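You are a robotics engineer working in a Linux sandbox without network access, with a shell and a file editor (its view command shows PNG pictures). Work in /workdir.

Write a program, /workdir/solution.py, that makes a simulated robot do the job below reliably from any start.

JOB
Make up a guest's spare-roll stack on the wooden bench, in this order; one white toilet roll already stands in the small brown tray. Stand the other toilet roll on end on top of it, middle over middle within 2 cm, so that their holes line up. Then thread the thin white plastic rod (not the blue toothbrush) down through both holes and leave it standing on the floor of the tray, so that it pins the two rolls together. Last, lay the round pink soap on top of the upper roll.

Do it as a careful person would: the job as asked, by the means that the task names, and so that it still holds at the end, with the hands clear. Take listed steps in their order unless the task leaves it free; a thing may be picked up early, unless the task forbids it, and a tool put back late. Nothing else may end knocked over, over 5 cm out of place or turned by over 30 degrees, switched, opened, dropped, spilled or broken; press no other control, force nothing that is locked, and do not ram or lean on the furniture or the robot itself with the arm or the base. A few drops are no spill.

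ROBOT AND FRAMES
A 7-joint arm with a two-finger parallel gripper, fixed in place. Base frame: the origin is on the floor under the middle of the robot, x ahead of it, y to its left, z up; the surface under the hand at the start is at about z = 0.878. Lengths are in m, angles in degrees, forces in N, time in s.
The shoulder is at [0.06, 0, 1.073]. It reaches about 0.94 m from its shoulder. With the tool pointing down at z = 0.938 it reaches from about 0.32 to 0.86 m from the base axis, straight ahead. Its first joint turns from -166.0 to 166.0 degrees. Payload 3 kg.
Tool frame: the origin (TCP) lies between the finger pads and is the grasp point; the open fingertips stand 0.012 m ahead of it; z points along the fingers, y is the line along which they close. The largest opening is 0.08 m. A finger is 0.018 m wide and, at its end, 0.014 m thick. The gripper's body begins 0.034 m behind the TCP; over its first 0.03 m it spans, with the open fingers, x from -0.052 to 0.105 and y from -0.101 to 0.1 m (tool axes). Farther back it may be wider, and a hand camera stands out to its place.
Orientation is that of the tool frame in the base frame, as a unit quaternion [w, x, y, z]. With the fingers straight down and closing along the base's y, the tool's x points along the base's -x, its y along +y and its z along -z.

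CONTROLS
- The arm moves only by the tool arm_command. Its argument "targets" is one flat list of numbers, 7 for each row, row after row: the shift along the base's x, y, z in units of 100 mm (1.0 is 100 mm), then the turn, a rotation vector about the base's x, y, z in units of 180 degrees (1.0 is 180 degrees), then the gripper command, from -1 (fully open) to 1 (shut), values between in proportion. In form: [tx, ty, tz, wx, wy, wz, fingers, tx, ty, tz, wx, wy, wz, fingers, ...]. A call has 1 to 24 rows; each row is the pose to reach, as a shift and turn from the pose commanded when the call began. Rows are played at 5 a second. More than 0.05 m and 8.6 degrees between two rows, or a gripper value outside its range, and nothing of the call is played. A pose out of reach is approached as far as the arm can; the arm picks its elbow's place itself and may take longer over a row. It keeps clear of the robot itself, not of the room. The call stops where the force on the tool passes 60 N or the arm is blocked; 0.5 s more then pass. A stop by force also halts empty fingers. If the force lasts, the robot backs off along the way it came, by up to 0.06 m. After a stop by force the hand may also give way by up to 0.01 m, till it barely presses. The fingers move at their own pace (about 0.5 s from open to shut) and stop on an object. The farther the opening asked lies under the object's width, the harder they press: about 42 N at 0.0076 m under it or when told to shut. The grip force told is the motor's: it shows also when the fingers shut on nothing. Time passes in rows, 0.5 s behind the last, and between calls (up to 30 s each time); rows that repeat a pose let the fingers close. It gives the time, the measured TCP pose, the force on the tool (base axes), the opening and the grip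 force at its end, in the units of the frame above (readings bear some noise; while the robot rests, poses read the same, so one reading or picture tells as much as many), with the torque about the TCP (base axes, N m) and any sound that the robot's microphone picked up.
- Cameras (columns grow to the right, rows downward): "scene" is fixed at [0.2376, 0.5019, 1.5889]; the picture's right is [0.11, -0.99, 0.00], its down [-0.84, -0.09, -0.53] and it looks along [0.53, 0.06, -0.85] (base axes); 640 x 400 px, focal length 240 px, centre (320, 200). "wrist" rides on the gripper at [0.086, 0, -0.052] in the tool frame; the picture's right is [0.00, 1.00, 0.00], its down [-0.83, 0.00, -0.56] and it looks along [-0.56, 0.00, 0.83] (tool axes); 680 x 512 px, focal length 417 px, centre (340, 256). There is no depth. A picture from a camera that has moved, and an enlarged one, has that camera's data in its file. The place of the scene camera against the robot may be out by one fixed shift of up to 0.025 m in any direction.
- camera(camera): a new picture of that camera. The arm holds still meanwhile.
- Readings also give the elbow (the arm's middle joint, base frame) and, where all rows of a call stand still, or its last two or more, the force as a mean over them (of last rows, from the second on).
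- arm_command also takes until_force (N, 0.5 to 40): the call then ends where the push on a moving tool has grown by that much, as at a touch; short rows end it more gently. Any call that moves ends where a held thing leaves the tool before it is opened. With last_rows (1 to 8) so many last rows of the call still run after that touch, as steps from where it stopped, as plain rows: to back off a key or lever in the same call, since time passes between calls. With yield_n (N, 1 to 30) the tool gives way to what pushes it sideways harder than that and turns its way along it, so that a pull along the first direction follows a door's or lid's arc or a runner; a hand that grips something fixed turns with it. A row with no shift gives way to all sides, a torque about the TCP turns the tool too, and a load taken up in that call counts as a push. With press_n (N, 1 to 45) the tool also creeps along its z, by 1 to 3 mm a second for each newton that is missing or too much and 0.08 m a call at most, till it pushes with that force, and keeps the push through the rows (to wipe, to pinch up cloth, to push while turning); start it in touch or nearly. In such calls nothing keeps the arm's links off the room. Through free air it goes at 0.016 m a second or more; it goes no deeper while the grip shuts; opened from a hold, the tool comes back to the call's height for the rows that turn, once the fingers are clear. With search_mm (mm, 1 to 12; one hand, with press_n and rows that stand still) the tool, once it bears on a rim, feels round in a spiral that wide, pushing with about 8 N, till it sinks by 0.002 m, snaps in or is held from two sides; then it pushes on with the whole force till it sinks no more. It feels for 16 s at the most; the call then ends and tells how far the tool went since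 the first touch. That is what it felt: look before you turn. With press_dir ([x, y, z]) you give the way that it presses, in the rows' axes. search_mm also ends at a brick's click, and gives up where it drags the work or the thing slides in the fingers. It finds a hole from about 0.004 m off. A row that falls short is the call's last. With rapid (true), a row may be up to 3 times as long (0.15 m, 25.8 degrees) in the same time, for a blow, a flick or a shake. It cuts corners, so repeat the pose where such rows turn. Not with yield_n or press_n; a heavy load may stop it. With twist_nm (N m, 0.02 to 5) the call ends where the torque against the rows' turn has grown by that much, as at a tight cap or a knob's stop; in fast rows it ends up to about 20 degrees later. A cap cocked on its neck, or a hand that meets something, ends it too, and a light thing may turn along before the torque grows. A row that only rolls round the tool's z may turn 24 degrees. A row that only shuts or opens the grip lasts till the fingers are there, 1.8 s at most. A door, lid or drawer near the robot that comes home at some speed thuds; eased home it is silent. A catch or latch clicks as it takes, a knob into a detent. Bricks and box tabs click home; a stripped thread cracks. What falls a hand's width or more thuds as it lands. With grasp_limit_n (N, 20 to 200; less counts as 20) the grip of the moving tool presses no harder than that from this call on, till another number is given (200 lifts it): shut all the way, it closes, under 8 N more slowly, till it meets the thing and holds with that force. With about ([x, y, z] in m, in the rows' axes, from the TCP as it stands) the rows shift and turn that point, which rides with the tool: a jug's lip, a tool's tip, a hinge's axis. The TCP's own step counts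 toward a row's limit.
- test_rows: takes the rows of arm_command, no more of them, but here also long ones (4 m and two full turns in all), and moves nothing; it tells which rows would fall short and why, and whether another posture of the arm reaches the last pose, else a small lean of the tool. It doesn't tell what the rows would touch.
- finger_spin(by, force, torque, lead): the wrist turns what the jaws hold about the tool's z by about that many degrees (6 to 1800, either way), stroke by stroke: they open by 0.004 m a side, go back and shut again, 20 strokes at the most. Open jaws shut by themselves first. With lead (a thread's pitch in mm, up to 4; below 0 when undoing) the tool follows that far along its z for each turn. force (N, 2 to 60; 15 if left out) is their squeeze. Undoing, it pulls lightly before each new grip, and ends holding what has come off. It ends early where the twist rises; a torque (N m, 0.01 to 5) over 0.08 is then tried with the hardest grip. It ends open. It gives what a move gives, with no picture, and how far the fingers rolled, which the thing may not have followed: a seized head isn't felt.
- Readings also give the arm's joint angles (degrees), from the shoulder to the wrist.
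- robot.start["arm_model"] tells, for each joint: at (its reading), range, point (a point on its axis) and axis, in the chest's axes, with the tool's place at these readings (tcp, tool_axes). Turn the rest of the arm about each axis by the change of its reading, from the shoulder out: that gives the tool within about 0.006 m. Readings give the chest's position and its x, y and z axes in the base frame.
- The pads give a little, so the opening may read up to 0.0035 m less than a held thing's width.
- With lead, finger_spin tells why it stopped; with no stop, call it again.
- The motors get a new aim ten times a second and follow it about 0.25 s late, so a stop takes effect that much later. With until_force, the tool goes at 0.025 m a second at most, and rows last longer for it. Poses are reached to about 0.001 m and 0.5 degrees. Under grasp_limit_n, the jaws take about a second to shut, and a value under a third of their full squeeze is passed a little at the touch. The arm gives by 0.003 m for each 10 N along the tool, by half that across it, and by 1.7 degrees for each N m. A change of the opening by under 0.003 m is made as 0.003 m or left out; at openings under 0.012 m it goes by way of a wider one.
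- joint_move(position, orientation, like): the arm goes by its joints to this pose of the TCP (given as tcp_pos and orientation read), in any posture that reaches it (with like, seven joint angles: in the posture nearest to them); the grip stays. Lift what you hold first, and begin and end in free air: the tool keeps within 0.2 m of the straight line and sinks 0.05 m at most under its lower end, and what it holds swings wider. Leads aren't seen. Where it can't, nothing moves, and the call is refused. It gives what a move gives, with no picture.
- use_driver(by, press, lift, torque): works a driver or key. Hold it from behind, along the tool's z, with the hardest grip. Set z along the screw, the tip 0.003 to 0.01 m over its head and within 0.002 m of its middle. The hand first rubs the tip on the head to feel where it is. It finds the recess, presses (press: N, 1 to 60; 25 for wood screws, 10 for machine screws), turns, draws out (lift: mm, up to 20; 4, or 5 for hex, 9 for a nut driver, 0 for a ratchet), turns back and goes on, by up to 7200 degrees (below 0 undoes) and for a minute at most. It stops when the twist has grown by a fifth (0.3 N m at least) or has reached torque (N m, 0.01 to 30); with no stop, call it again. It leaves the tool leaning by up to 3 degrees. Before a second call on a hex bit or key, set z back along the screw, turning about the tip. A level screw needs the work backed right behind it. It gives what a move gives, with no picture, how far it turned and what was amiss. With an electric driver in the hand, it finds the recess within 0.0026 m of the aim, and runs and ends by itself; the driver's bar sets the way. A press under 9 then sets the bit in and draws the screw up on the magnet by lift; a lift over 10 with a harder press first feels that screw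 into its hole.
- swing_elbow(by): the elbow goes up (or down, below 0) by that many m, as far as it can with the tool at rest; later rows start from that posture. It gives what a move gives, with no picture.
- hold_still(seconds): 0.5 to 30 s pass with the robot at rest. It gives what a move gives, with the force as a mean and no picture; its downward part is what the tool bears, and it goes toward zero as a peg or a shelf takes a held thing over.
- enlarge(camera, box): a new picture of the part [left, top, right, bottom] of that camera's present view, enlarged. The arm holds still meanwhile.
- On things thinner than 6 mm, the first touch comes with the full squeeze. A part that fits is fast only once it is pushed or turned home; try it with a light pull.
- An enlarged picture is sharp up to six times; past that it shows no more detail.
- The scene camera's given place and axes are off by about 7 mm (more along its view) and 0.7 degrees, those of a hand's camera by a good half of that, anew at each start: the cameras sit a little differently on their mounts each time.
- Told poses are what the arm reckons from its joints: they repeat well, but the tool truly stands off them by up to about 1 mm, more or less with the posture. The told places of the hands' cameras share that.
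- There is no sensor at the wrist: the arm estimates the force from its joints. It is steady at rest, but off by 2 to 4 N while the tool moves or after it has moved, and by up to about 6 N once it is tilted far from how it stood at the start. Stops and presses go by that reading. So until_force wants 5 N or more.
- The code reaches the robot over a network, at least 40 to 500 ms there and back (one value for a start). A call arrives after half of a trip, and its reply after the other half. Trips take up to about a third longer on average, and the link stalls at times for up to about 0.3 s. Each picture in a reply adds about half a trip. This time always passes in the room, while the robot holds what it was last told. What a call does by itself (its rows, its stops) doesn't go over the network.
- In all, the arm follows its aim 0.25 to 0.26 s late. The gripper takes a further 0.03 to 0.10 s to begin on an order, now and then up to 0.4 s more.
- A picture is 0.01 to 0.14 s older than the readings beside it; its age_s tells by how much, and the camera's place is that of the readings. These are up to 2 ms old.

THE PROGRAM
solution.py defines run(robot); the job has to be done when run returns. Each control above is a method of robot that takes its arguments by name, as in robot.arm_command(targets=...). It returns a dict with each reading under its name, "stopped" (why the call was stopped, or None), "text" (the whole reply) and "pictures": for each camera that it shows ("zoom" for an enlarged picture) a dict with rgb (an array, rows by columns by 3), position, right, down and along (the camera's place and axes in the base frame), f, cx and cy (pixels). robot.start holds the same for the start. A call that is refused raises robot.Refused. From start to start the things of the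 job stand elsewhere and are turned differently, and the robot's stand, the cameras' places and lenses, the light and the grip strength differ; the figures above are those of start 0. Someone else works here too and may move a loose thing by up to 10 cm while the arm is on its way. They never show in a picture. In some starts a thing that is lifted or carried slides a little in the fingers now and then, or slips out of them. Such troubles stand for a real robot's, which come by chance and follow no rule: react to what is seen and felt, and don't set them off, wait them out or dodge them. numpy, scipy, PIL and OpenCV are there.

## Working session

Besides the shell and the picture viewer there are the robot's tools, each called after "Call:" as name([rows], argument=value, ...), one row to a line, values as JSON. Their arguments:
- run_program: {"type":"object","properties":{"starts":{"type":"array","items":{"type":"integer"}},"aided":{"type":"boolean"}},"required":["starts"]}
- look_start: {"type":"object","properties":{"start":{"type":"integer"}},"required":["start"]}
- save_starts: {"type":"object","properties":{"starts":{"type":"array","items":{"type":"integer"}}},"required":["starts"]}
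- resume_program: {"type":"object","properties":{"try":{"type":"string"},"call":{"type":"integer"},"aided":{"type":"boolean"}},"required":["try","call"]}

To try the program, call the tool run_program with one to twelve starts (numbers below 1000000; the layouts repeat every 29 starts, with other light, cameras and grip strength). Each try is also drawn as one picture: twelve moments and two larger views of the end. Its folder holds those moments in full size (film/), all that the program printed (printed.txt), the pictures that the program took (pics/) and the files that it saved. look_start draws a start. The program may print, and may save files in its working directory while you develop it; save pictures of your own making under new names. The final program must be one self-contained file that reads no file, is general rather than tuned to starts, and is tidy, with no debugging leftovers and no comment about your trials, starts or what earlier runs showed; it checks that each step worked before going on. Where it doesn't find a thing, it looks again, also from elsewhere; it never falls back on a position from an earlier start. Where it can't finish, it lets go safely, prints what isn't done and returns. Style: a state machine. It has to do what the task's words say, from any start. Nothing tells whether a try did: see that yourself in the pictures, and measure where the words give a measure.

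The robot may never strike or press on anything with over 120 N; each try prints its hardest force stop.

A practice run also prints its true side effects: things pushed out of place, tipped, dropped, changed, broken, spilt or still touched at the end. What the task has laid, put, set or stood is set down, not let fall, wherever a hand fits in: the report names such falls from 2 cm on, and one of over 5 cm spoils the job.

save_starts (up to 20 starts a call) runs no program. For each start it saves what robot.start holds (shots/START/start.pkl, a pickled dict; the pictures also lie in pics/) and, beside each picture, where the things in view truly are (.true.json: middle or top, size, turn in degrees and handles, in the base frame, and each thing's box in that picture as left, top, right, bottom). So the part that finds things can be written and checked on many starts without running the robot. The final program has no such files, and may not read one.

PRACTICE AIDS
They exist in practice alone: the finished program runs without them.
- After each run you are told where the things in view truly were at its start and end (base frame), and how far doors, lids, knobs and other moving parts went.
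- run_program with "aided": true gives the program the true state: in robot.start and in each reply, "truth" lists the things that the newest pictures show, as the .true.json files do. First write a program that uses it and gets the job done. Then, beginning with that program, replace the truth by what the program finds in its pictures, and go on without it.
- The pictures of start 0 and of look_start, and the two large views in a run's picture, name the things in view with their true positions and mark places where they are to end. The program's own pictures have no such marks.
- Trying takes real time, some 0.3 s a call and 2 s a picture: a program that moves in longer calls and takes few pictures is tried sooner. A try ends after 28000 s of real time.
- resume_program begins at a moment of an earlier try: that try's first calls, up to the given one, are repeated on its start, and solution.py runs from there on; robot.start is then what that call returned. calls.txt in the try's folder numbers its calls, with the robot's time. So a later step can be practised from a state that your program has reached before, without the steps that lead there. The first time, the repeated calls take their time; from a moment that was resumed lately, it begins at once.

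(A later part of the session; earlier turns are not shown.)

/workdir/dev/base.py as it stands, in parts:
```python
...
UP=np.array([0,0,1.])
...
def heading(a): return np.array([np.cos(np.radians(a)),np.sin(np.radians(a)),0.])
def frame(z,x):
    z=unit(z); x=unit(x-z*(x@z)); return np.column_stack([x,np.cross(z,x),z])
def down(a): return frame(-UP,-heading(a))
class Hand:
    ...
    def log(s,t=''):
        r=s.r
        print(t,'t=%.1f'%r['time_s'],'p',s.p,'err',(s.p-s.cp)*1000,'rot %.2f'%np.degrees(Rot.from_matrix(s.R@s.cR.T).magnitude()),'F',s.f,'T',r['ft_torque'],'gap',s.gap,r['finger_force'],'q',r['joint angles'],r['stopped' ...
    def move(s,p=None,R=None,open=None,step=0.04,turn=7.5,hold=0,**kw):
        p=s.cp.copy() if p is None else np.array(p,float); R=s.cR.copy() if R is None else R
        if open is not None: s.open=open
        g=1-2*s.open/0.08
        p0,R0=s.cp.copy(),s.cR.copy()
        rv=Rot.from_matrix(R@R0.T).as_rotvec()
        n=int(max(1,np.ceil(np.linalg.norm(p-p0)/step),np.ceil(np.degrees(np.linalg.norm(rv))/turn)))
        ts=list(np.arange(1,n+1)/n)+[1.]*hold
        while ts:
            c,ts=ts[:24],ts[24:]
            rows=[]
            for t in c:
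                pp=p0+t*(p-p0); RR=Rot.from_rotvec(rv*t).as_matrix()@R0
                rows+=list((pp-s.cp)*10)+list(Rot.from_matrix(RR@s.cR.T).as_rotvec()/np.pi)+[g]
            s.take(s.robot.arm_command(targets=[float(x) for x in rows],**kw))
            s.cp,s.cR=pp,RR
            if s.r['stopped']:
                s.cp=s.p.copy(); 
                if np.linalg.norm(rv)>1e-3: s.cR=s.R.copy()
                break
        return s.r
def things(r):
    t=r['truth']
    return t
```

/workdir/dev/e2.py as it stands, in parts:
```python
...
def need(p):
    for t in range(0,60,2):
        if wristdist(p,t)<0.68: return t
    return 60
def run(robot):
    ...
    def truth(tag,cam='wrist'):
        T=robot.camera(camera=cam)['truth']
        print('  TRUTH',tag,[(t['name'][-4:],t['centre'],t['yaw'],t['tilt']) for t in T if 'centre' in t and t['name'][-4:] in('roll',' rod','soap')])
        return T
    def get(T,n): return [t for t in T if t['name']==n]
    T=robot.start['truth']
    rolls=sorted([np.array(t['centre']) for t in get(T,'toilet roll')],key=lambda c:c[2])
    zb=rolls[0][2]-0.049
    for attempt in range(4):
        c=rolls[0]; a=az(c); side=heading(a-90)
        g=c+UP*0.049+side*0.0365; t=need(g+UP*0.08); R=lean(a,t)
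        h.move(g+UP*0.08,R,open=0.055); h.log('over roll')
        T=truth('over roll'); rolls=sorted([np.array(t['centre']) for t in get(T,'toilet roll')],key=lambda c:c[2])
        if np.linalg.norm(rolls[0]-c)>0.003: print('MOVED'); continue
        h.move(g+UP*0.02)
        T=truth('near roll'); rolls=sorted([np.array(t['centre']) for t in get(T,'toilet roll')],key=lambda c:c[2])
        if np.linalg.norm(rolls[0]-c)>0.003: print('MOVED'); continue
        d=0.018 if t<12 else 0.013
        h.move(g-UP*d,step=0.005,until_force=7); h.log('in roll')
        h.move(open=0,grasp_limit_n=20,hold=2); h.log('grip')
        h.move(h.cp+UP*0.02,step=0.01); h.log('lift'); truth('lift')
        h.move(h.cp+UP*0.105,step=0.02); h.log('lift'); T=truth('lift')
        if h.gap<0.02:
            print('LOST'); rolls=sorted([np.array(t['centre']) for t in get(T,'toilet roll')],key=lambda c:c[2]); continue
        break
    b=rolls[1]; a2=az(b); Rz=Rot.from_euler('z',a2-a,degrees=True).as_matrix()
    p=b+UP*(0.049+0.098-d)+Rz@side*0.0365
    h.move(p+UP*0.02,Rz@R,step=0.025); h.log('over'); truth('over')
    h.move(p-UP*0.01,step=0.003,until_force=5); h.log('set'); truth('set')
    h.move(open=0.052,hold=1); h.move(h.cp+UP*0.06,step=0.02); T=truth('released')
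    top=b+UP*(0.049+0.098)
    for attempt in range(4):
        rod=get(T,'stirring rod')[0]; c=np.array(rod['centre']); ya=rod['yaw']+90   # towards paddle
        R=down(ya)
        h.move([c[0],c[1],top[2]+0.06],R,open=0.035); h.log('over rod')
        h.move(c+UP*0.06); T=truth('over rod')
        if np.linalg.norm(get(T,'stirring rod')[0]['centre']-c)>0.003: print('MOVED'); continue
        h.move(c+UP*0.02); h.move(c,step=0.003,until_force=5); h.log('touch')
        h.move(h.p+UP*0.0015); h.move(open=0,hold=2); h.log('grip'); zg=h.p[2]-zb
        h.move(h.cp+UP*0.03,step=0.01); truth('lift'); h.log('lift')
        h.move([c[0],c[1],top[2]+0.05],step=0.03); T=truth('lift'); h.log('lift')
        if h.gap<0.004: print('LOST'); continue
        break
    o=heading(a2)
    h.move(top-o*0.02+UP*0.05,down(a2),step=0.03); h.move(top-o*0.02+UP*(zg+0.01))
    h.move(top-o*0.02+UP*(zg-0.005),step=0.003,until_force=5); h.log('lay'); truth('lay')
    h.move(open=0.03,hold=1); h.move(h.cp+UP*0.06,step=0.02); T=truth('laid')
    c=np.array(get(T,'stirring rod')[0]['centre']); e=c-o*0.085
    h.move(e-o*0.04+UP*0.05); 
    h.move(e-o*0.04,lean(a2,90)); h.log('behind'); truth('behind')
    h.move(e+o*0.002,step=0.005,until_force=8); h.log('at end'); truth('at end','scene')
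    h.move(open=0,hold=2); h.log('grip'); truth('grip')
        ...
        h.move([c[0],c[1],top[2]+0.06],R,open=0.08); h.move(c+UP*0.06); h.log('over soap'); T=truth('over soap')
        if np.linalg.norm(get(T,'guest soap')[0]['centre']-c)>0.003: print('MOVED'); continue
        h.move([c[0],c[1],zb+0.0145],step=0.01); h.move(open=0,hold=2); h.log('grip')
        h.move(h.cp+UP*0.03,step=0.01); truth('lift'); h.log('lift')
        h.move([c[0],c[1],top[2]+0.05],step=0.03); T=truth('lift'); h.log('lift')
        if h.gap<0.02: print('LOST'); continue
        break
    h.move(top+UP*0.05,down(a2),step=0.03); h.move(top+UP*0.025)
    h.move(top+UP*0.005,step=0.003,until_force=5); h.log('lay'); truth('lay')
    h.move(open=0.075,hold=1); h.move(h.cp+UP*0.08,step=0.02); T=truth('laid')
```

Call:
run_program(starts=[0], aided=true)

```text
start 0: the program ran to its end; ended at 98 s after 75 calls; force stops 0; side effects: none; picture: runs/004_start0/film.png
truly, at the start (base frame, m): toilet roll middle [0.235, 0.654, 0.927], turned -70.0 degrees; toilet roll middle [0.337, 0.495, 0.93], turned -138.0 degrees; stirring rod middle [0.501, 0.313, 0.882], turned -138.0 degrees; tag tray top [0.337, 0.495, 0.881], turned -138.0 degrees; guest soap middle [0.49, 0.172, 0.886], turned -63.0 degrees
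truly, at the end (base frame, m): toilet roll middle [0.338, 0.502, 1.029], turned -85.0 degrees; toilet roll middle [0.337, 0.495, 0.93], turned -138.0 degrees; stirring rod middle [0.33, 0.483, 1.082], turned -29.0 degrees; guest soap middle [0.345, 0.491, 1.094], turned -25.0 degrees; tag tray middle [0.337, 0.495, 0.888], turned -138.0 degrees; flannel middle [0.519, 0.731, 0.88], its own corners [[0.296, 0.742, 0.88], [0.5, 0.519, 0.88], [0.729, 0.719, 0.88], [0.525, 0.942, 0.88]], 100% lying open; kitchen scale tare button middle [0.285, 0.805, 0.897], slid to -0.0 (shut 0.0, open 0.002)
truly, parts that move: kitchen scale tare button slides from 0 (shut) to 2 (open) mm: -0 at the start, -0 to -0 on the way, -0 at the end; top mending drawer slides from 0 (shut) to 578 (open) mm: 0 at the start, 0 to 0 on the way, 0 at the end
 err [ 0.1 -0.1 -0.2] rot 7.14 F [-2.6 -1.8  7.2] T [0.19, -0.07, -0.16] gap 0.0199 0.0 q [122.0, 5.4, -62.9, 110.3, 4.7, 74.3, -3.3] None
elbow: [0.087, 0.0959, 1.3841]
joints allow a turn about the tool's z of: [150.0, -200.0]
chest position: [-0.0, -0.0001, 1.0729]
chest axes: [[1.0, 0.0, 0.0], [0.0, 1.0, 0.0001], [0.0, -0.0001, 1.0]]
  TRUTH released [('roll', [0.337, 0.498, 1.028], -85.0, 0), ('roll', [0.337, 0.495, 0.93], -138.0, 0), (' rod', [0.329, 0.479, 1.082], -29.0, 90), ('soap', [0.49, 0.172, 0.886], -63.0, 0)]
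over soap t=79.6 p [0.4901 0.172  0.9455] err [ 0.1  0.  -0.5] rot 6.96 F [-1.4 -0.9  1.4] T [0.05, -0.01, -0.02] gap 0.0797 0.1 q [112.0, -21.2, -89.6, 136.7, -26.0, 54.0, 19.0] None
  TRUTH over soap [('roll', [0.337, 0.498, 1.029], -85.0, 0), ('roll', [0.337, 0.495, 0.93], -138.0, 0), (' rod', [0.329, 0.479, 1.082], -29.0, 90), ('soap', [0.49, 0.172, 0.886], -63.0, 0)]
grip t=84.0 p [0.4896 0.1715 0.8908] err [-0.4 -0.5 -1.7] rot 6.86 F [-1.5 -3.   1.8] T [0.44, 0.12, -0.19] gap 0.0552 20.0 q [126.7, -23.6, -106.5, 138.0, -31.7, 47.1, 22.6] None
  TRUTH lift [('roll', [0.337, 0.498, 1.029], -85.0, 0), ('roll', [0.337, 0.495, 0.93], -138.0, 0), (' rod', [0.329, 0.479, 1.082], -29.0, 90), ('soap', [0.49, 0.172, 0.917], -63.0, 0)]
lift t=85.4 p [0.4896 0.1716 0.9215] err [-0.4 -0.4 -1. ] rot 6.86 F [-2.3  0.   2. ] T [-0.02, -0.03, -0.09] gap 0.0552 20.1 q [118.6, -21.1, -97.2, 137.6, -27.4, 50.4, 19.8] None
  TRUTH lift [('roll', [0.337, 0.498, 1.029], -85.0, 0), ('roll', [0.337, 0.495, 0.93], -138.0, 0), (' rod', [0.329, 0.479, 1.082], -29.0, 90), ('soap', [0.49, 0.171, 1.121], -63.0, 0)]
lift t=87.4 p [0.4896 0.1705 1.1261] err [-0.4 -1.5 -0.9] rot 6.98 F [-0.7 -1.2  0.8] T [0.15, 0.03, 0.0] gap 0.0552 20.3 q [92.6, -29.6, -60.6, 122.0, -23.8, 81.8, 20.3] None
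lay t=94.0 p [0.3373 0.494  1.085 ] err [0. 0. 0.] rot 6.95 F [ 0.3 -0.7  2.9] T [0.06, 0.03, -0.11] gap 0.0559 20.9 q [116.6, 12.8, -60.2, 106.4, 10.9, 74.5, -8.2] stopped in row 7: the force on the tool changed by as much as was asked; the commanded pose now lies on the row's line, as far along as the tool got
  TRUTH lay [('roll', [0.338, 0.501, 1.02], -85.0, 0), ('roll', [0.337, 0.495, 0.928], -138.0, 0), (' rod', [0.33, 0.483, 1.071], -29.0, 90), ('soap', [0.338, 0.495, 1.085], -23.0, 6)]
  TRUTH laid [('roll', [0.338, 0.502, 1.029], -85.0, 0), ('roll', [0.337, 0.495, 0.93], -138.0, 0), (' rod', [0.33, 0.483, 1.082], -29.0, 90), ('soap', [0.345, 0.491, 1.094], -25.0, 16)]
```

```bash
cd /workdir; sed -e 's/: the force on the tool changed.*//' -e 's/ T \[[^]]*\]//' runs/004_start0/printed.txt | head -48 | cut -c1-230
```

```text
over roll t=3.0 p [0.2695 0.6456 1.0559] err [-0.7595  1.0349 -0.1   ] rot 0.28 F [-0.7 -1.   1.7] gap 0.055 0.1 q [54.3, 25.5, 21.8, 87.5, -9.9, 69.1, 2.7] None
  TRUTH over roll [('roll', [0.235, 0.654, 0.927], -70.0, 0), ('roll', [0.337, 0.495, 0.93], -138.0, 0), (' rod', [0.501, 0.313, 0.882], -138.0, 90), ('soap', [0.49, 0.172, 0.886], -63.0, 0)]
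  TRUTH near roll [('roll', [0.235, 0.654, 0.927], -70.0, 0), ('roll', [0.337, 0.495, 0.93], -138.0, 0), (' rod', [0.501, 0.313, 0.882], -138.0, 90), ('soap', [0.49, 0.172, 0.886], -63.0, 0)]
in roll t=6.2 p [0.2704 0.6444 0.9578] err [ 0.1405 -0.1651 -0.2   ] rot 0.21 F [-1.8 -0.2  1.4] gap 0.055 0.1 q [54.5, 30.6, 20.6, 94.5, -12.4, 57.2, 4.3] None
grip t=8.4 p [0.2705 0.6445 0.9582] err [ 0.2405 -0.0651  0.2   ] rot 0.18 F [-0.8 -0.8  3.6] gap 0.0314 15.1 q [54.6, 30.6, 20.6, 94.5, -12.4, 57.3, 4.4] None
lift t=10.0 p [0.2702 0.6446 0.9778] err [-0.0595  0.0349 -0.2   ] rot 0.39 F [-0.2 -0.8 -1. ] gap 0.03 20.0 q [54.4, 29.2, 20.9, 93.6, -12.0, 59.5, 4.2] None
  TRUTH lift [('roll', [0.236, 0.653, 0.946], -70.0, 0), ('roll', [0.337, 0.495, 0.93], -138.0, 0), (' rod', [0.501, 0.313, 0.882], -138.0, 90), ('soap', [0.49, 0.172, 0.886], -63.0, 0)]
lift t=11.9 p [0.2705 0.6446 1.0827] err [ 0.2405  0.0349 -0.3   ] rot 0.37 F [-0.1 -1.   0. ] gap 0.03 19.8 q [54.0, 24.6, 22.4, 84.9, -9.8, 72.6, 2.6] None
  TRUTH lift [('roll', [0.236, 0.653, 1.051], -71.0, 0), ('roll', [0.337, 0.495, 0.93], -138.0, 0), (' rod', [0.501, 0.313, 0.882], -138.0, 90), ('soap', [0.49, 0.172, 0.886], -63.0, 0)]
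over t=14.1 p [0.3683 0.4776 1.0793] err [-0.552   0.4242  0.3   ] rot 0.27 F [-0.8 -0.3  0.2] gap 0.03 19.0 q [40.5, 3.2, 17.0, 113.5, -1.2, 63.2, -2.6] None
  TRUTH over [('roll', [0.337, 0.495, 1.047], -85.0, 0), ('roll', [0.337, 0.495, 0.93], -138.0, 0), (' rod', [0.501, 0.313, 0.882], -138.0, 90), ('soap', [0.49, 0.172, 0.886], -63.0, 0)]
set t=16.7 p [0.369  0.4774 1.0596] err [0. 0. 0.] rot 0.27 F [-0.5 -0.9 -0.4] gap 0.0302 19.8 q [40.5, 4.3, 17.0, 115.2, -1.7, 60.5, -2.4] stopped in row 10
  TRUTH set [('roll', [0.338, 0.494, 1.028], -85.0, 0), ('roll', [0.337, 0.495, 0.93], -138.0, 0), (' rod', [0.501, 0.313, 0.882], -138.0, 90), ('soap', [0.49, 0.172, 0.886], -63.0, 0)]
  TRUTH released [('roll', [0.336, 0.496, 1.029], -85.0, 0), ('roll', [0.337, 0.495, 0.93], -138.0, 0), (' rod', [0.501, 0.313, 0.882], -138.0, 90), ('soap', [0.49, 0.172, 0.886], -63.0, 0)]
over rod t=23.0 p [0.5001 0.3133 1.1372] err [-0.9  0.3  0.2] rot 0.33 F [-0.7 -0.8  1.9] gap 0.035 0.1 q [26.9, -3.6, 8.3, 112.9, 0.4, 70.8, 83.4] None
  TRUTH over rod [('roll', [0.336, 0.496, 1.029], -85.0, 0), ('roll', [0.337, 0.495, 0.93], -138.0, 0), (' rod', [0.501, 0.313, 0.882], -138.0, 90), ('soap', [0.49, 0.172, 0.886], -63.0, 0)]
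touch t=27.3 p [0.5008 0.3131 0.8897] err [0. 0. 0.] rot 0.17 F [ 0.6 -0.7  1.6] gap 0.035 0.1 q [27.1, 14.8, 8.3, 129.2, -3.8, 36.3, 86.2] stopped in row 7
grip t=31.0 p [0.5008 0.3132 0.8908] err [ 0.   0.1 -0.4] rot 0.17 F [ 0.7 -1.2  0.3] gap 0.0086 27.4 q [27.1, 14.6, 8.3, 129.2, -3.8, 36.5, 86.2] None
  TRUTH lift [('roll', [0.336, 0.496, 1.029], -85.0, 0), ('roll', [0.337, 0.495, 0.93], -138.0, 0), (' rod', [0.501, 0.313, 0.912], -138.0, 90), ('soap', [0.49, 0.172, 0.886], -63.0, 0)]
lift t=32.4 p [0.5004 0.313  0.9208] err [-0.4 -0.1 -0.4] rot 0.17 F [ 0.9 -0.6  1.1] gap 0.0086 27.7 q [26.8, 11.2, 8.6, 128.7, -2.9, 40.4, 85.6] None
  TRUTH lift [('roll', [0.336, 0.496, 1.029], -85.0, 0), ('roll', [0.337, 0.495, 0.93], -138.0, 0), (' rod', [0.501, 0.313, 1.119], -138.0, 90), ('soap', [0.49, 0.172, 0.886], -63.0, 0)]
lift t=34.4 p [0.5005 0.3127 1.1275] err [-0.5 -0.3  0.5] rot 0.17 F [-0.1 -0.2  0.6] gap 0.0086 27.1 q [26.0, -3.3, 9.3, 114.0, 0.4, 69.3, 83.2] None
lay t=40.4 p [0.3273 0.4775 1.0869] err [ 0.0667 -0.0469  2.1   ] rot 0.19 F [-0.2 -1.   4.7] gap 0.0089 27.5 q [40.1, -0.7, 20.6, 116.9, 0.3, 63.8, -0.4] None
  TRUTH lay [('roll', [0.337, 0.497, 1.026], -85.0, 0), ('roll', [0.337, 0.495, 0.93], -138.0, 0), (' rod', [0.327, 0.478, 1.079], -29.0, 90), ('soap', [0.49, 0.172, 0.886], -63.0, 0)]
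  TRUTH laid [('roll', [0.337, 0.497, 1.029], -85.0, 0), ('roll', [0.337, 0.495, 0.93], -138.0, 0), (' rod', [0.328, 0.477, 1.082], -29.0, 90), ('soap', [0.49, 0.172, 0.886], -63.0, 0)]
behind t=49.7 p [0.2672 0.3675 1.0855] err [ 0.2419 -0.418   3.5   ] rot 6.62 F [-0.6 -2.8  3.1] gap 0.0298 0.0 q [116.2, -88.3, -82.8, 170.1, -163.7, 45.8, 84.0] None
  TRUTH behind [('roll', [0.337, 0.497, 1.029], -85.0, 0), ('roll', [0.337, 0.495, 0.93], -138.0, 0), (' rod', [0.328, 0.477, 1.082], -29.0, 90), ('soap', [0.49, 0.172, 0.886], -63.0, 0)]
at end t=51.4 p [0.2752 0.3845 1.0863] err [-12.2682 -20.0695   4.3   ] rot 6.73 F [ 0.4 -3.2  1.5] gap 0.0298 0.1 q [120.5, -84.9, -81.3, 166.9, -163.9, 46.6, 87.7] None
  TRUTH at end [('roll', [0.337, 0.497, 1.029], -85.0, 0), ('roll', [0.337, 0.495, 0.93], -138.0, 0), (' rod', [0.328, 0.477, 1.082], -29.0, 90), ('soap', [0.49, 0.172, 0.886], -63.0, 0)]
grip t=53.6 p [0.2753 0.3844 1.0863] err [-12.1682 -20.1695   4.3   ] rot 6.73 F [ 0.  -3.1  1.7] gap 0.0 32.3 q [120.5, -84.9, -81.3, 166.9, -163.9, 46.6, 87.6] None
  TRUTH grip [('roll', [0.337, 0.497, 1.029], -85.0, 0), ('roll', [0.337, 0.495, 0.93], -138.0, 0), (' rod', [0.328, 0.477, 1.082], -29.0, 90), ('soap', [0.49, 0.172, 0.886], -63.0, 0)]
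lift t=55.1 p [0.2748 0.3844 1.1157] err [-12.6682 -20.1695   3.7   ] rot 6.87 F [-0.3 -2.1  0.8] gap 0.0 32.2 q [119.6, -81.6, -73.7, 165.8, -156.8, 44.9, 89.1] None
  TRUTH lift [('roll', [0.337, 0.497, 1.029], -85.0, 0), ('roll', [0.337, 0.495, 0.93], -138.0, 0), (' rod', [0.328, 0.477, 1.082], -29.0, 90), ('soap', [0.49, 0.172, 0.886], -63.0, 0)]
turn t=56.1 p [0.2692 0.3774 1.1549] err [-12.9719 -19.622    4.4184] rot 7.30 F [-0.6 -1.4  2.5] gap 0.0 32.4 q [116.1, -74.6, -57.9, 162.1, -117.7, 42.2, 72.6] None
turn t=57.3 p [0.2728 0.3829 1.1949] err [-12.6844 -20.0415   3.9   ] rot 7.01 F [-0.6 -2.3  1.2] gap 0.0 32.9 q [119.4, -70.4, -48.5, 153.9, -85.7, 50.7, 54.7] None
turn t=58.2 p [0.281  0.3973 1.2305] err [-12.6388 -20.2134   4.7061] rot 7.02 F [ 0.  -1.2  1.2] gap 0.0 32.6 q [127.4, -63.9, -45.2, 139.9, -64.9, 65.0, 43.7] None
turn t=59.2 p [0.2931 0.4193 1.2564] err [-12.6466 -19.85     3.9077] rot 7.25 F [ 0.3 -0.8  1.7] gap 0.0 32.3 q [136.3, -53.8, -48.4, 122.7, -50.7, 78.9, 36.5] None
turn t=60.3 p [0.3075 0.446  1.2735] err [-13.1498 -19.7821   4.2245] rot 6.82 F [-0.7 -1.1  1.4] gap 0.0 32.8 q [146.6, -40.4, -58.7, 103.4, -37.8, 91.5, 28.2] None
turn t=62.3 p [0.3244 0.4754 1.2782] err [-12.6 -19.6   3.2] rot 7.14 F [-0.1 -1.   0.5] gap 0.0 32.3 q [118.3, 8.7, -63.6, 81.0, 7.3, 102.1, -5.1] None
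  TRUTH upright [('roll', [0.337, 0.497, 1.029], -85.0, 0), ('roll', [0.337, 0.495, 0.93], -138.0, 0), (' rod', [0.328, 0.477, 1.082], -29.0, 90), ('soap', [0.49, 0.172, 0.886], -63.0, 0)]
in t=66.0 p [0.3243 0.4751 1.2091] err [-12.7 -19.9   4.1] rot 7.14 F [-0.9  0.9  0.2] gap 0.0 32.4 q [120.3, 3.1, -61.0, 94.9, 2.6, 90.7, -1.7] None
  TRUTH in [('roll', [0.337, 0.497, 1.029], -85.0, 0), ('roll', [0.337, 0.495, 0.93], -138.0, 0), (' rod', [0.328, 0.477, 1.082], -29.0, 90), ('soap', [0.49, 0.172, 0.886], -63.0, 0)]
in t=68.6 p [0.324  0.4753 1.1588] err [-13.  -19.7   3.8] rot 7.14 F [-0.2 -1.1  0.6] gap 0.0 32.3 q [119.3, 2.5, -59.5, 102.6, 2.1, 83.3, -1.4] None
down t=73.0 p [0.3243 0.4755 1.0954] err [0. 0. 0.] rot 6.99 F [-1.8 -0.6  6.5] gap 0.0 32.4 q [122.0, 5.4, -62.9, 110.3, 4.8, 74.3, -3.4] stopped in row 19
  TRUTH down [('roll', [0.337, 0.497, 1.025], -85.0, 0), ('roll', [0.337, 0.495, 0.929], -138.0, 0), (' rod', [0.329, 0.478, 1.078], -29.0, 90), ('soap', [0.49, 0.172, 0.886], -63.0, 0)]
rel t=74.7 p [0.3244 0.4754 1.0952] err [ 0.1 -0.1 -0.2] rot 7.14 F [-2.6 -1.8  7.2] gap 0.0199 0.0 q [122.0, 5.4, -62.9, 110.3, 4.7, 74.3, -3.3] None
elbow: [0.087, 0.0959, 1.3841]
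joints allow a turn about the tool's z of: [150.0, -200.0]
```

View /workdir/runs/004_start0/film.png

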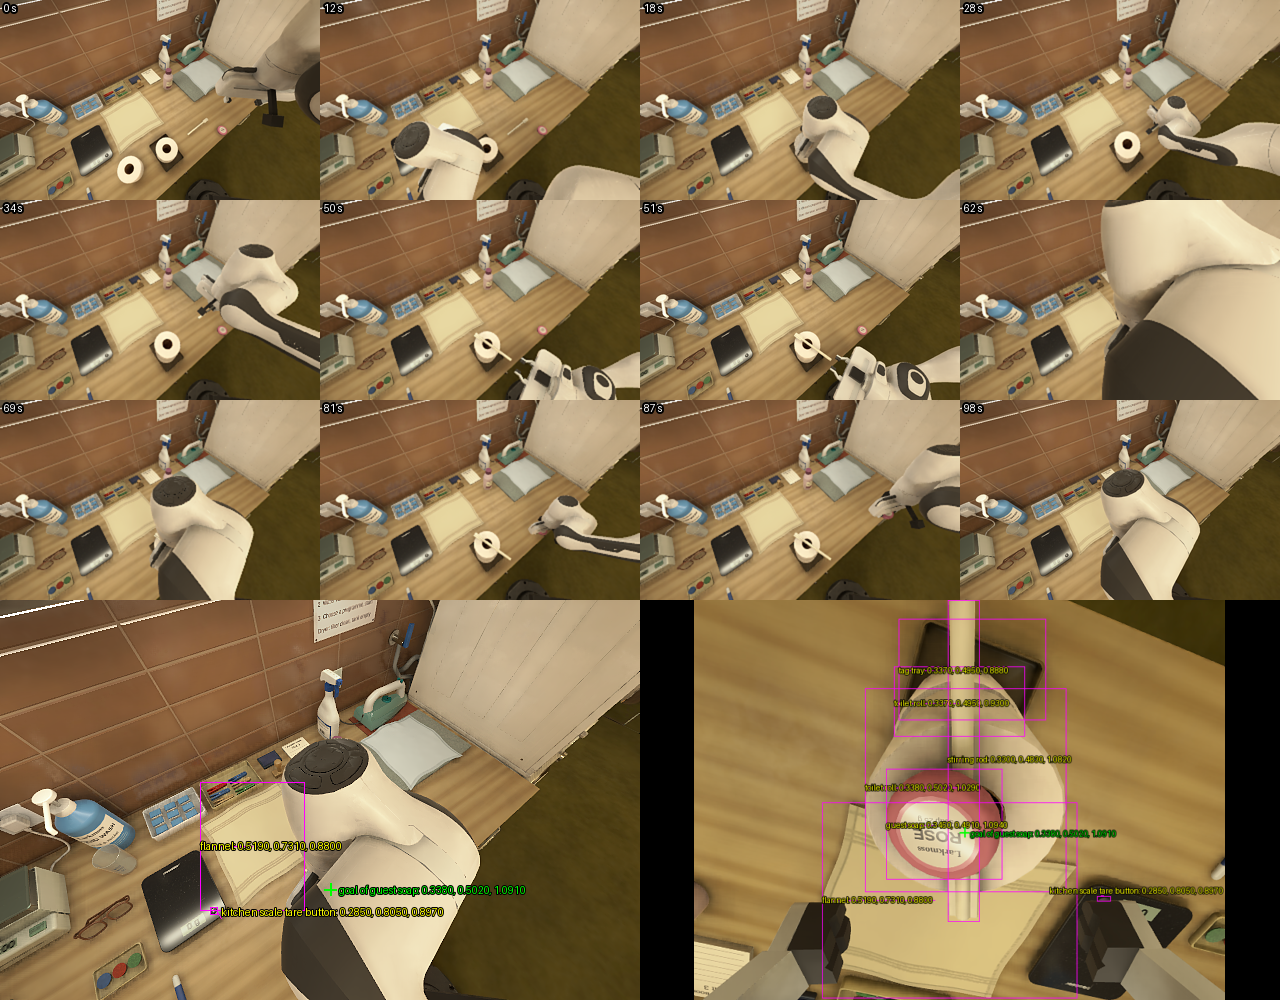

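```bash
cd /workdir; cat > dev/kin.py <<'E'
exec(open('dev/base.py').read())
from scipy.optimize import least_squares
M=pickle.load(open('shots/0/start.pkl','rb'))['arm_model']
S=np.array([.06,0,1.073])
def fk(q):
    R=np.eye(3); t=np.zeros(3); pts=[]
    for i in range(7):
        Ri=Rot.from_rotvec(np.array(M['axis'][i])*np.radians(q[i]-M['at'][i])).as_matrix(); p=np.array(M['point'][i])
        pts.append(R@p+t+[0,0,1.073])
        t=R@(p-Ri@p)+t; R=R@Ri
    return R@M['tcp']+t+[0,0,1.073], R@np.array(M['tool_axes']).T, pts
lo,hi=np.array(M['range']).T
def ik(p,R,q0):
    def f(q):
        pp,RR,_=fk(q); return np.r_[(pp-p)*1000,np.degrees(Rot.from_matrix(RR@R.T).as_rotvec())*5,0.002*(q-q0),0.002*q[2]]
    r=least_squares(f,np.clip(q0,lo+1,hi-1),bounds=(lo,hi)); return r.x,np.linalg.norm(r.fun[:6])
def lean(a,t):
    t=np.radians(t); return frame(heading(a)*np.sin(t)-UP*np.cos(t),-heading(a)*np.cos(t)-UP*np.sin(t))
if __name__=='__main__':
  for r in (0.5,0.57,0.68,0.76):
    top=S+heading(60)*r+UP*0.008
    for da in (-110,-90,-60,60,90,110):
      for cam in (1,-1):
        a=60+da
        q=np.array([60,0,0,110,0,70,(-da if cam==1 else (-da+180 if da>0 else -da-180))],float)
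        for t in (0,30,60,90):
            R=lean(a,t) if cam==1 else lean(a+180,-t)
            q,e=ik(top-heading(a)*0.13,R,q)
        print(r,da,'cam down' if cam==1 else 'cam up  ',q.round(0),'%.1f'%e,'elbow',fk(q)[2][3].round(2),'wrist',fk(q)[2][5].round(2))
E
python3 dev/kin.py
```

```text
0.5 -110 cam down [122.  51. -45.  80. -38. 118. 119.] 0.0 elbow [-0.04  0.27  1.23] wrist [0.03 0.64 1.12]
0.5 -110 cam up   [ 94.  42.  -4.  77. -57. 132. -49.] 0.0 elbow [0.04 0.27 1.25] wrist [0.04 0.65 1.14]
0.5 -90 cam down [-19. -90.  89. 112.   0.  79.  89.] 0.0 elbow [-0.21  0.18  1.07] wrist [-0.03  0.53  1.08]
0.5 -90 cam up   [ 97.  24.   1. 105. -64. 118. -44.] 0.0 elbow [0.03 0.2  1.33] wrist [-0.01  0.55  1.14]
0.5 -60 cam down [ 10. -59.  85. 146. -41.  51. 119.] 0.0 elbow [-0.22  0.03  1.24] wrist [-0.03  0.36  1.12]
0.5 -60 cam up   [ 89.  -1.  14. 141. -80.  98. -39.] 0.0 elbow [0.04 0.07 1.39] wrist [-0.03  0.38  1.15]
0.5 60 cam down [  31.   -1.  -14.  141.   80.   98. -141.] 0.0 elbow [0.13 0.02 1.39] wrist [0.43 0.11 1.15]
0.5 60 cam up   [ 31.  -1. -14. 141.  80.  98.  39.] 0.0 elbow [0.13 0.02 1.39] wrist [0.43 0.11 1.15]
0.5 90 cam down [  23.   24.   -1.  105.   64.  118. -136.] 0.0 elbow [0.25 0.08 1.33] wrist [0.57 0.21 1.14]
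0.5 90 cam up   [ 23.  24.  -1. 105.  64. 118.  44.] 0.0 elbow [0.25 0.08 1.33] wrist [0.57 0.21 1.14]
0.5 110 cam down [  26.   42.    4.   77.   57.  132. -131.] 0.0 elbow [0.3  0.12 1.25] wrist [0.63 0.31 1.14]
0.5 110 cam up   [ 26.  42.   4.  77.  57. 132.  49.] 0.0 elbow [0.3  0.12 1.25] wrist [0.63 0.31 1.14]
0.57 -110 cam down [104.  61. -31.  53. -48. 126. 113.] 0.0 elbow [0.03 0.31 1.16] wrist [0.07 0.7  1.11]
0.57 -110 cam up   [ 94.  58. -10.  51. -62. 133. -63.] 0.0 elbow [0.05 0.31 1.17] wrist [0.07 0.7  1.12]
0.57 -90 cam down [134.  47. -53.  94. -45.  97. 119.] 0.0 elbow [-0.07  0.24  1.25] wrist [0.01 0.6  1.12]
0.57 -90 cam up   [ 97.  34.  -4.  92. -68. 116. -50.] 0.0 elbow [0.04 0.24 1.29] wrist [0.02 0.6  1.14]
0.57 -60 cam down [ -5. -60.  90. 135. -43.  48. 119.] 0.0 elbow [-0.2   0.11  1.23] wrist [0.01 0.42 1.12]
0.57 -60 cam up   [ 90.   7.   7. 131. -85.  95. -42.] 0.0 elbow [0.05 0.12 1.38] wrist [0.01 0.44 1.15]
0.57 60 cam down [  30.    7.   -7.  131.   85.   95. -138.] 0.0 elbow [0.17 0.05 1.38] wrist [0.46 0.17 1.15]
0.57 60 cam up   [ 30.   7.  -7. 131.  85.  95.  42.] 0.0 elbow [0.17 0.05 1.38] wrist [0.46 0.17 1.15]
0.57 90 cam down [  23.   34.    4.   92.   68.  116. -130.] 0.0 elbow [0.28 0.1  1.29] wrist [0.6  0.27 1.14]
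0.57 90 cam up   [ 23.  34.   4.  92.  68. 116.  50.] 0.0 elbow [0.28 0.1  1.29] wrist [0.6  0.27 1.14]
0.57 110 cam down [  26.   58.   10.   51.   62.  133. -117.] 0.0 elbow [0.33 0.15 1.17] wrist [0.66 0.36 1.12]
0.57 110 cam up   [ 26.  58.  10.  51.  62. 133.  63.] 0.0 elbow [0.33 0.15 1.17] wrist [0.66 0.36 1.12]
0.68 -110 cam down [101.  90. -91.  27.  -0. 117.  89.] 58.9 elbow [0.08 0.33 1.08] wrist [0.1  0.72 1.08]
0.68 -110 cam up   [101.  90. -91.  27.  -0. 117. -91.] 58.9 elbow [0.08 0.33 1.08] wrist [0.1  0.72 1.08]
0.68 -90 cam down [ 96.  54. -12.  60. -70. 113. 115.] 0.0 elbow [0.05 0.3  1.19] wrist [0.07 0.69 1.12]
0.68 -90 cam up   [ 96.  54. -12.  60. -70. 113. -65.] 0.0 elbow [0.05 0.3  1.19] wrist [0.07 0.69 1.12]
0.68 -60 cam down [153.  58. -80. 116. -47.  49. 119.] 0.0 elbow [-0.15  0.2   1.23] wrist [0.06 0.51 1.12]
0.68 -60 cam up   [ 91.  20.  -2. 113. -90.  89. -47.] 0.0 elbow [0.06 0.19 1.34] wrist [0.06 0.52 1.14]
0.68 60 cam down [  29.   20.    2.  113.   90.   89. -133.] 0.0 elbow [0.22 0.09 1.34] wrist [0.51 0.26 1.14]
0.68 60 cam up   [ 29.  20.   2. 113.  90.  89.  47.] 0.0 elbow [0.22 0.09 1.34] wrist [0.51 0.26 1.14]
0.68 90 cam down [  24.   54.   12.   60.   70.  113. -115.] 0.0 elbow [0.33 0.14 1.19] wrist [0.65 0.35 1.12]
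0.68 90 cam up   [ 24.  54.  12.  60.  70. 113.  65.] 0.0 elbow [0.33 0.14 1.19] wrist [0.65 0.35 1.12]
0.68 110 cam down [ 19.  90.  91.  27.   0. 117. -89.] 58.9 elbow [0.33 0.18 1.08] wrist [0.66 0.4  1.08]
0.68 110 cam up   [ 19.  90.  90.  27.   0. 117.  91.] 58.9 elbow [0.33 0.18 1.08] wrist [0.66 0.4  1.08]
0.76 -110 cam down [ 99.  90. -90.  27.  -0. 108.  89.] 116.1 elbow [0.09 0.33 1.08] wrist [0.13 0.72 1.08]
0.76 -110 cam up   [ 99.  90. -90.  27.  -0. 108. -91.] 116.1 elbow [0.09 0.33 1.08] wrist [0.13 0.72 1.08]
0.76 -90 cam down [101.  90. -90.  27.  -0. 101.  89.] 25.6 elbow [0.08 0.33 1.08] wrist [0.1  0.72 1.08]
0.76 -90 cam up   [101.  90. -90.  27.  -0. 101. -91.] 25.5 elbow [0.08 0.33 1.08] wrist [0.1  0.72 1.08]
0.76 -60 cam down [134.  54. -67.  98. -53.  55. 119.] 0.0 elbow [-0.08  0.25  1.23] wrist [0.1  0.58 1.12]
0.76 -60 cam up   [ 92.  31.  -8.  96. -89.  84. -53.] 0.0 elbow [0.06 0.23 1.3 ] wrist [0.1  0.59 1.13]
0.76 60 cam down [  28.   31.    8.   96.   89.   84. -127.] 0.0 elbow [0.26 0.12 1.3 ] wrist [0.55 0.33 1.13]
0.76 60 cam up   [28. 31.  8. 96. 89. 84. 53.] 0.0 elbow [0.26 0.12 1.3 ] wrist [0.55 0.33 1.13]
0.76 90 cam down [ 19.  90.  90.  27.   0. 101. -89.] 25.5 elbow [0.33 0.18 1.08] wrist [0.66 0.4  1.08]
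0.76 90 cam up   [ 19.  90.  90.  27.   0. 101.  91.] 25.6 elbow [0.33 0.18 1.08] wrist [0.66 0.4  1.08]
0.76 110 cam down [ 21.  90.  90.  27.   0. 108. -89.] 116.1 elbow [0.33 0.19 1.08] wrist [0.65 0.42 1.08]
0.76 110 cam up   [ 21.  90.  90.  27.   0. 108.  91.] 116.1 elbow [0.33 0.19 1.08] wrist [0.65 0.42 1.08]
```

```bash
cd /workdir; python3 - <<'E'
s=open('dev/base.py').read()
s=s.replace("""            s.cp,s.cR=pp,RR
""","""            s.cp,s.cR=pp,RR
            extra=s.r['text'].split('chest axes')[1].split('\\n')[1:]
            if extra and 'as much as was asked' not in extra[0]: print('   TEXT',s.r['time_s'],extra)
            ks=[k for k in s.r if k not in ['stopped', 'text', 'time_s', 'tcp_pos', 'orientation', 'force', 'ft_torque', 'finger_gap', 'finger_force', 'joint angles', 'elbow', "joints allow a turn about the tool's z of", 'chest position', 'chest axes', 'truth', 'pictures']]
            if ks: print('   KEYS',s.r['time_s'],{k:s.r[k] for k in ks})
            if not s.r['stopped'] and (np.linalg.norm(s.p-pp)>0.004 or Rot.from_matrix(s.R@RR.T).magnitude()>0.03):
                print('SHORT',s.r['text']); s.cp,s.cR=s.p.copy(),s.R.copy(); break
""")
open('dev/base.py','w').write(s)
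s=open('dev/e2.py').read()
a=s.index("    for attempt in range(4):\n        rod="); b=s.index("    for attempt in range(4):\n        c=np.array(get(T,'guest soap')")
s=s[:a]+'''    for attempt in range(4):
        rod=get(T,'stirring rod')[0]; c=np.array(rod['centre']); ya=rod['yaw']+90   # towards paddle
        R=down(ya)
        h.move([c[0],c[1],top[2]+0.06],R,open=0.035); h.log('over rod')
        h.move(c+UP*0.06); T=truth('over rod')
        if np.linalg.norm(get(T,'stirring rod')[0]['centre']-c)>0.003: print('MOVED'); continue
        h.move(c+UP*0.02); h.move(c,step=0.003,until_force=5); h.log('touch')
        h.move(h.p+UP*0.0015); h.move(open=0,hold=2); h.log('grip'); zg=h.p[2]-zb
        h.move(h.cp+UP*0.03,step=0.01); T=truth('lift'); h.log('lift')
        if h.gap<0.004: print('LOST'); continue
        h.move([c[0],c[1],top[2]+0.05],step=0.03); T=truth('lift'); h.log('lift')
        if h.gap<0.004: print('LOST'); continue
        break
    ar=a2+70; o=heading(ar)
    h.move(top-o*0.015+UP*0.05,down(ar),step=0.03); h.move(top-o*0.015+UP*(zg+0.01))
    h.move(top-o*0.015+UP*(zg+0.0005),step=0.003,until_force=5); h.log('lay'); truth('lay')
    h.move(open=0.03,hold=1); h.move(h.cp+UP*0.07,step=0.02); T=truth('laid')
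    c=np.array(get(T,'stirring rod')[0]['centre']); e=c-o*0.085
    h.move(e+UP*0.08,down(ar-90)); truth('side')
    h.move(e-o*0.04+UP*0.05,lean(ar+180,-90)); h.log('behind'); truth('behind')
    h.move(e-o*0.03); h.log('behind'); truth('behind')
    h.move(e+o*0.002,step=0.005,until_force=8); h.log('at end'); truth('at end')
    h.move(open=0,hold=2); h.log('grip'); truth('grip')
    h.move(h.cp+UP*0.025,step=0.01); h.log('lift'); truth('lift')
    L=0.168; tip=top+UP*0.025
    t=min(need(tip+UP*L),12)
    R0=h.cR; R1=lean(a2,t); rv=Rot.from_matrix(R1@R0.T).as_rotvec(); tip0=h.cp+R0[:,2]*L
    for k in np.linspace(0,1,6)[1:]:
        R=Rot.from_rotvec(rv*k).as_matrix()@R0; h.move(tip0+k*(tip-tip0)-R[:,2]*L,R); h.log('turn')
    truth('upright')
    tip=top-UP*0.03; h.move(tip-R[:,2]*L,step=0.005,until_force=6); h.log('in'); truth('in')
    tip=top-UP*0.085; R=lean(a2,0); h.move(tip-R[:,2]*L,R,step=0.005,until_force=6); h.log('in')
    h.move(top+UP*0.0125,step=0.004,until_force=6); h.log('down'); truth('down')
    h.move(open=0.02,hold=3); h.log('rel'); h.move(h.cp+UP*0.06); T=truth('released')
    h.move(top+heading(a2)*0.07+UP*0.04); truth('look in')
'''+s[b:]
s=s.replace("h.move(top+UP*0.005,step=0.003,until_force=5); h.log('lay')","h.move(top+UP*0.0145,step=0.003,until_force=5); h.log('lay')")
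s=s.replace("h.move(p-UP*0.01,step=0.003,until_force=5)","h.move(p,step=0.003,until_force=7)")
s=s.replace("h.move(open=0,grasp_limit_n=20,hold=2)","h.move(open=0,grasp_limit_n=20,hold=4)")
s=s.replace("h.log('lift'); truth('lift')\n        h.move(h.cp+UP*0.105","h.log('lift'); truth('lift')\n        if h.gap>0.02: h.move(h.cp+UP*0.105")
open('dev/e2.py','w').write(s)
E
cat dev/base.py dev/e2.py > solution.py
```

```text
(no output)
```

Call:
run_program(starts=[0,11], aided=true)

```text
start 0: the program ran to its end; ended at 104 s after 85 calls; force stops 0; side effects: none; picture: runs/005_start0/film.png
truly, at the start (base frame, m): toilet roll middle [0.235, 0.654, 0.927], turned -70.0 degrees; toilet roll middle [0.337, 0.495, 0.93], turned -138.0 degrees; stirring rod middle [0.501, 0.313, 0.882], turned -138.0 degrees; tag tray top [0.337, 0.495, 0.881], turned -138.0 degrees; guest soap middle [0.49, 0.172, 0.886], turned -63.0 degrees
truly, at the end (base frame, m): toilet roll middle [0.336, 0.495, 1.028], turned -85.0 degrees; toilet roll middle [0.337, 0.495, 0.93], turned -138.0 degrees; guest soap middle [0.337, 0.495, 1.086], turned -24.0 degrees; tag tray middle [0.337, 0.495, 0.888], turned -138.0 degrees; flannel middle [0.519, 0.731, 0.88], its own corners [[0.296, 0.742, 0.88], [0.5, 0.519, 0.88], [0.729, 0.719, 0.88], [0.525, 0.942, 0.88]], 100% lying open; kitchen scale tare button middle [0.285, 0.805, 0.897], slid to -0.0 (shut 0.0, open 0.002)
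truly, parts that move: kitchen scale tare button slides from 0 (shut) to 2 (open) mm: -0 at the start, -0 to -0 on the way, -0 at the end; top mending drawer slides from 0 (shut) to 578 (open) mm: 0 at the start, 0 to 0 on the way, 0 at the end
.0, 0)]
   KEYS 80.1 {'mean force': [-0.85, -1.03, 2.38]}
rel t=80.1 p [0.3372 0.495  1.0895] err [0. 0. 0.] rot 0.11 F [-0.7 -1.2  2.1] T [0.11, -0.05, -0.04] gap 0.0204 0.1 q [48.2, 2.7, 12.8, 112.6, -0.8, 64.8, 0.5] None
  TRUTH released [('roll', [0.336, 0.495, 1.028], -85.0, 0), ('roll', [0.337, 0.495, 0.93], -138.0, 0), (' rod', [0.337, 0.494, 0.966], 160.0, 0), ('soap', [0.49, 0.172, 0.886], -63.0, 0)]
  TRUTH look in [('roll', [0.336, 0.495, 1.028], -85.0, 0), ('roll', [0.337, 0.495, 0.93], -138.0, 0), (' rod', [0.338, 0.495, 0.966], 160.0, 0), ('soap', [0.49, 0.172, 0.886], -63.0, 0)]
over soap t=88.0 p [0.4895 0.1718 0.9452] err [-0.5 -0.2 -0.8] rot 0.23 F [-0.4 -2.2  1.4] T [0.2, -0.01, -0.01] gap 0.0799 0.0 q [25.7, -3.3, -3.8, 143.3, -0.7, 40.0, 0.6] None
  TRUTH over soap [('roll', [0.336, 0.495, 1.028], -85.0, 0), ('roll', [0.337, 0.495, 0.93], -138.0, 0), (' rod', [0.338, 0.495, 0.966], 160.0, 0), ('soap', [0.49, 0.172, 0.886], -63.0, 0)]
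   KEYS 92.4 {'mean force': [-0.09, -0.97, 1.5]}
grip t=92.4 p [0.4898 0.1718 0.8921] err [-0.2 -0.2 -0.4] rot 0.26 F [-0.1 -0.9  1.6] T [0.05, 0.11, 0.13] gap 0.055 20.7 q [25.5, 3.8, -3.6, 144.6, 0.0, 31.6, 0.1] None
  TRUTH lift [('roll', [0.336, 0.495, 1.028], -85.0, 0), ('roll', [0.337, 0.495, 0.93], -138.0, 0), (' rod', [0.338, 0.495, 0.966], 160.0, 0), ('soap', [0.49, 0.172, 0.917], -63.0, 0)]
lift t=93.7 p [0.4895 0.1719 0.9229] err [-0.5 -0.1  0.4] rot 0.23 F [-0.9 -1.9  2.5] T [0.16, -0.03, -0.24] gap 0.055 20.6 q [25.3, -0.4, -3.5, 144.0, -0.4, 36.4, 0.4] None
  TRUTH lift [('roll', [0.336, 0.495, 1.028], -85.0, 0), ('roll', [0.337, 0.495, 0.93], -138.0, 0), (' rod', [0.338, 0.495, 0.966], 160.0, 0), ('soap', [0.49, 0.172, 1.121], -63.0, 0)]
lift t=95.8 p [0.4899 0.1719 1.1272] err [-0.1 -0.1  0.2] rot 0.23 F [-0.9 -0.7  1. ] T [0.04, 0.02, -0.17] gap 0.055 20.3 q [28.2, -16.9, -5.8, 128.5, -2.1, 68.3, 1.7] None
lay t=101.0 p [0.3371 0.4948 1.0922] err [ 0.1 -0.2  0.7] rot 0.15 F [-0.9 -0.8  0.6] T [0.07, 0.13, -0.05] gap 0.055 20.5 q [45.5, 2.5, 15.5, 112.3, -0.6, 65.2, 0.5] None
  TRUTH lay [('roll', [0.336, 0.495, 1.028], -85.0, 0), ('roll', [0.337, 0.495, 0.93], -138.0, 0), (' rod', [0.338, 0.495, 0.966], 160.0, 0), ('soap', [0.337, 0.495, 1.086], -24.0, 0)]
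   KEYS 102.3 {'mean force': [-1.15, -0.19, 0.94]}
  TRUTH laid [('roll', [0.336, 0.495, 1.028], -85.0, 0), ('roll', [0.337, 0.495, 0.93], -138.0, 0), (' rod', [0.338, 0.495, 0.966], 160.0, 0), ('soap', [0.337, 0.495, 1.086], -24.0, 0)]

start 11: the program ran to its end; ended at 127 s after 97 calls; force stops 1, the hardest at 94 N; side effects: stir rod was dropped, not set down; picture: runs/005_start11/film.png
truly, at the start (base frame, m): toilet roll middle [0.094, 0.796, 0.926], turned -144.0 degrees; toilet roll middle [0.321, 0.626, 0.93], turned -135.0 degrees; stirring rod middle [0.494, 0.453, 0.882], turned -135.0 degrees; tag tray top [0.321, 0.626, 0.881], turned -135.0 degrees; guest soap middle [0.506, 0.608, 0.885], turned -108.0 degrees
truly, at the end (base frame, m): toilet roll middle [0.331, 0.631, 1.028], turned -165.0 degrees; toilet roll middle [0.322, 0.626, 0.93], turned -135.0 degrees; stirring rod middle [0.438, 0.507, 0.882], turned 166.0 degrees; guest soap middle [0.321, 0.628, 1.085], turned 143.0 degrees; tag tray middle [0.32, 0.626, 0.888], turned -135.0 degrees; flannel middle [0.49, 0.872, 0.88], its own corners [[0.267, 0.871, 0.88], [0.483, 0.658, 0.88], [0.701, 0.871, 0.88], [0.485, 1.083, 0.88]], 100% lying open; kitchen scale tare button middle [0.253, 0.933, 0.896], slid to -0.0 (shut 0.0, open 0.002)
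truly, parts that move: kitchen scale tare button slides from 0 (shut) to 2 (open) mm: -0 at the start, -0 to -0 on the way, -0 at the end; clothes peg jaw turns from 0 (shut) to 17 (open) degrees: -0 at the start, -0 to -0 on the way, -0 at the end; clothes peg jaw turns from 0 (shut) to 17 (open) degrees: -0 at the start, -0 to -0 on the way, -0 at the end
t at 94 N', 'stopped in row 1': 'the arm was blocked; the commanded pose is now the measured one'}
grip t=113.8 p [0.508  0.6093 0.9024] err [0. 0. 0.] rot 0.36 F [ 1.2 -1.8 -0.9] T [0.29, 0.25, 0.04] gap 0.0559 0.1 q [89.6, 67.7, -63.5, 68.3, 59.1, 74.8, -143.6] stopped in row 1: the arm was blocked; the commanded pose is now the measured one
   TEXT 115.2 ['stops so far: 4, the hardest at 94 N']
   KEYS 115.2 {'the forearm leant on something, up to 14 N': '', 'stops so far': '4, the hardest at 94 N'}
  TRUTH lift [('roll', [0.329, 0.63, 1.022], -165.0, 0), ('roll', [0.321, 0.626, 0.927], -135.0, 0), (' rod', [0.438, 0.507, 0.882], 166.0, 90), ('soap', [0.505, 0.61, 0.914], -110.0, 0)]
lift t=115.2 p [0.507  0.6092 0.9299] err [-1.  -0.1 -2.5] rot 0.26 F [-0.7 -1.5 -0.4] T [0.41, 0.11, -0.03] gap 0.0533 18.1 q [89.5, 65.4, -64.0, 67.7, 57.1, 76.9, -142.9] None
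   TEXT 117.2 ['stops so far: 4, the hardest at 94 N']
   KEYS 117.2 {'stops so far': '4, the hardest at 94 N'}
  TRUTH lift [('roll', [0.329, 0.63, 1.023], -165.0, 0), ('roll', [0.321, 0.626, 0.928], -135.0, 0), (' rod', [0.438, 0.507, 0.882], 166.0, 90), ('soap', [0.504, 0.608, 1.109], -110.0, 0)]
lift t=117.2 p [0.5053 0.6077 1.1248] err [-0.7 -0.3 -2.2] rot 0.26 F [-0.6  0.4 -2.2] T [-0.06, -0.13, 0.02] gap 0.0533 18.4 q [78.3, 57.8, -67.0, 42.2, 52.5, 99.0, -134.6] None
   TEXT 120.9 ['stops so far: 4, the hardest at 94 N']
   KEYS 120.9 {'stops so far': '4, the hardest at 94 N'}
   TEXT 121.7 ['stops so far: 4, the hardest at 94 N']
   KEYS 121.7 {'stops so far': '4, the hardest at 94 N'}
   TEXT 123.0 ['stops so far: 4, the hardest at 94 N']
   KEYS 123.0 {'stops so far': '4, the hardest at 94 N'}
lay t=123.0 p [0.3204 0.6261 1.0941] err [-0.6  0.1  2.6] rot 0.12 F [ 0.1 -1.4 12.2] T [0.15, 0.32, 0.02] gap 0.0533 19.7 q [119.0, 58.1, -87.3, 79.8, 58.2, 93.2, -28.3] None
  TRUTH lay [('roll', [0.33, 0.631, 1.023], -165.0, 0), ('roll', [0.321, 0.626, 0.928], -135.0, 0), (' rod', [0.438, 0.507, 0.882], 166.0, 90), ('soap', [0.321, 0.628, 1.08], 143.0, 0)]
   TEXT 124.9 ['stops so far: 4, the hardest at 94 N']
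   KEYS 124.9 {'mean force': [-0.89, 0.16, -0.09], 'stops so far': '4, the hardest at 94 N'}
   TEXT 126.6 ['stops so far: 4, the hardest at 94 N']
   KEYS 126.6 {'stops so far': '4, the hardest at 94 N'}
  TRUTH laid [('roll', [0.331, 0.631, 1.028], -165.0, 0), ('roll', [0.322, 0.626, 0.93], -135.0, 0), (' rod', [0.438, 0.507, 0.882], 166.0, 90), ('soap', [0.321, 0.628, 1.085], 143.0, 0)]
```

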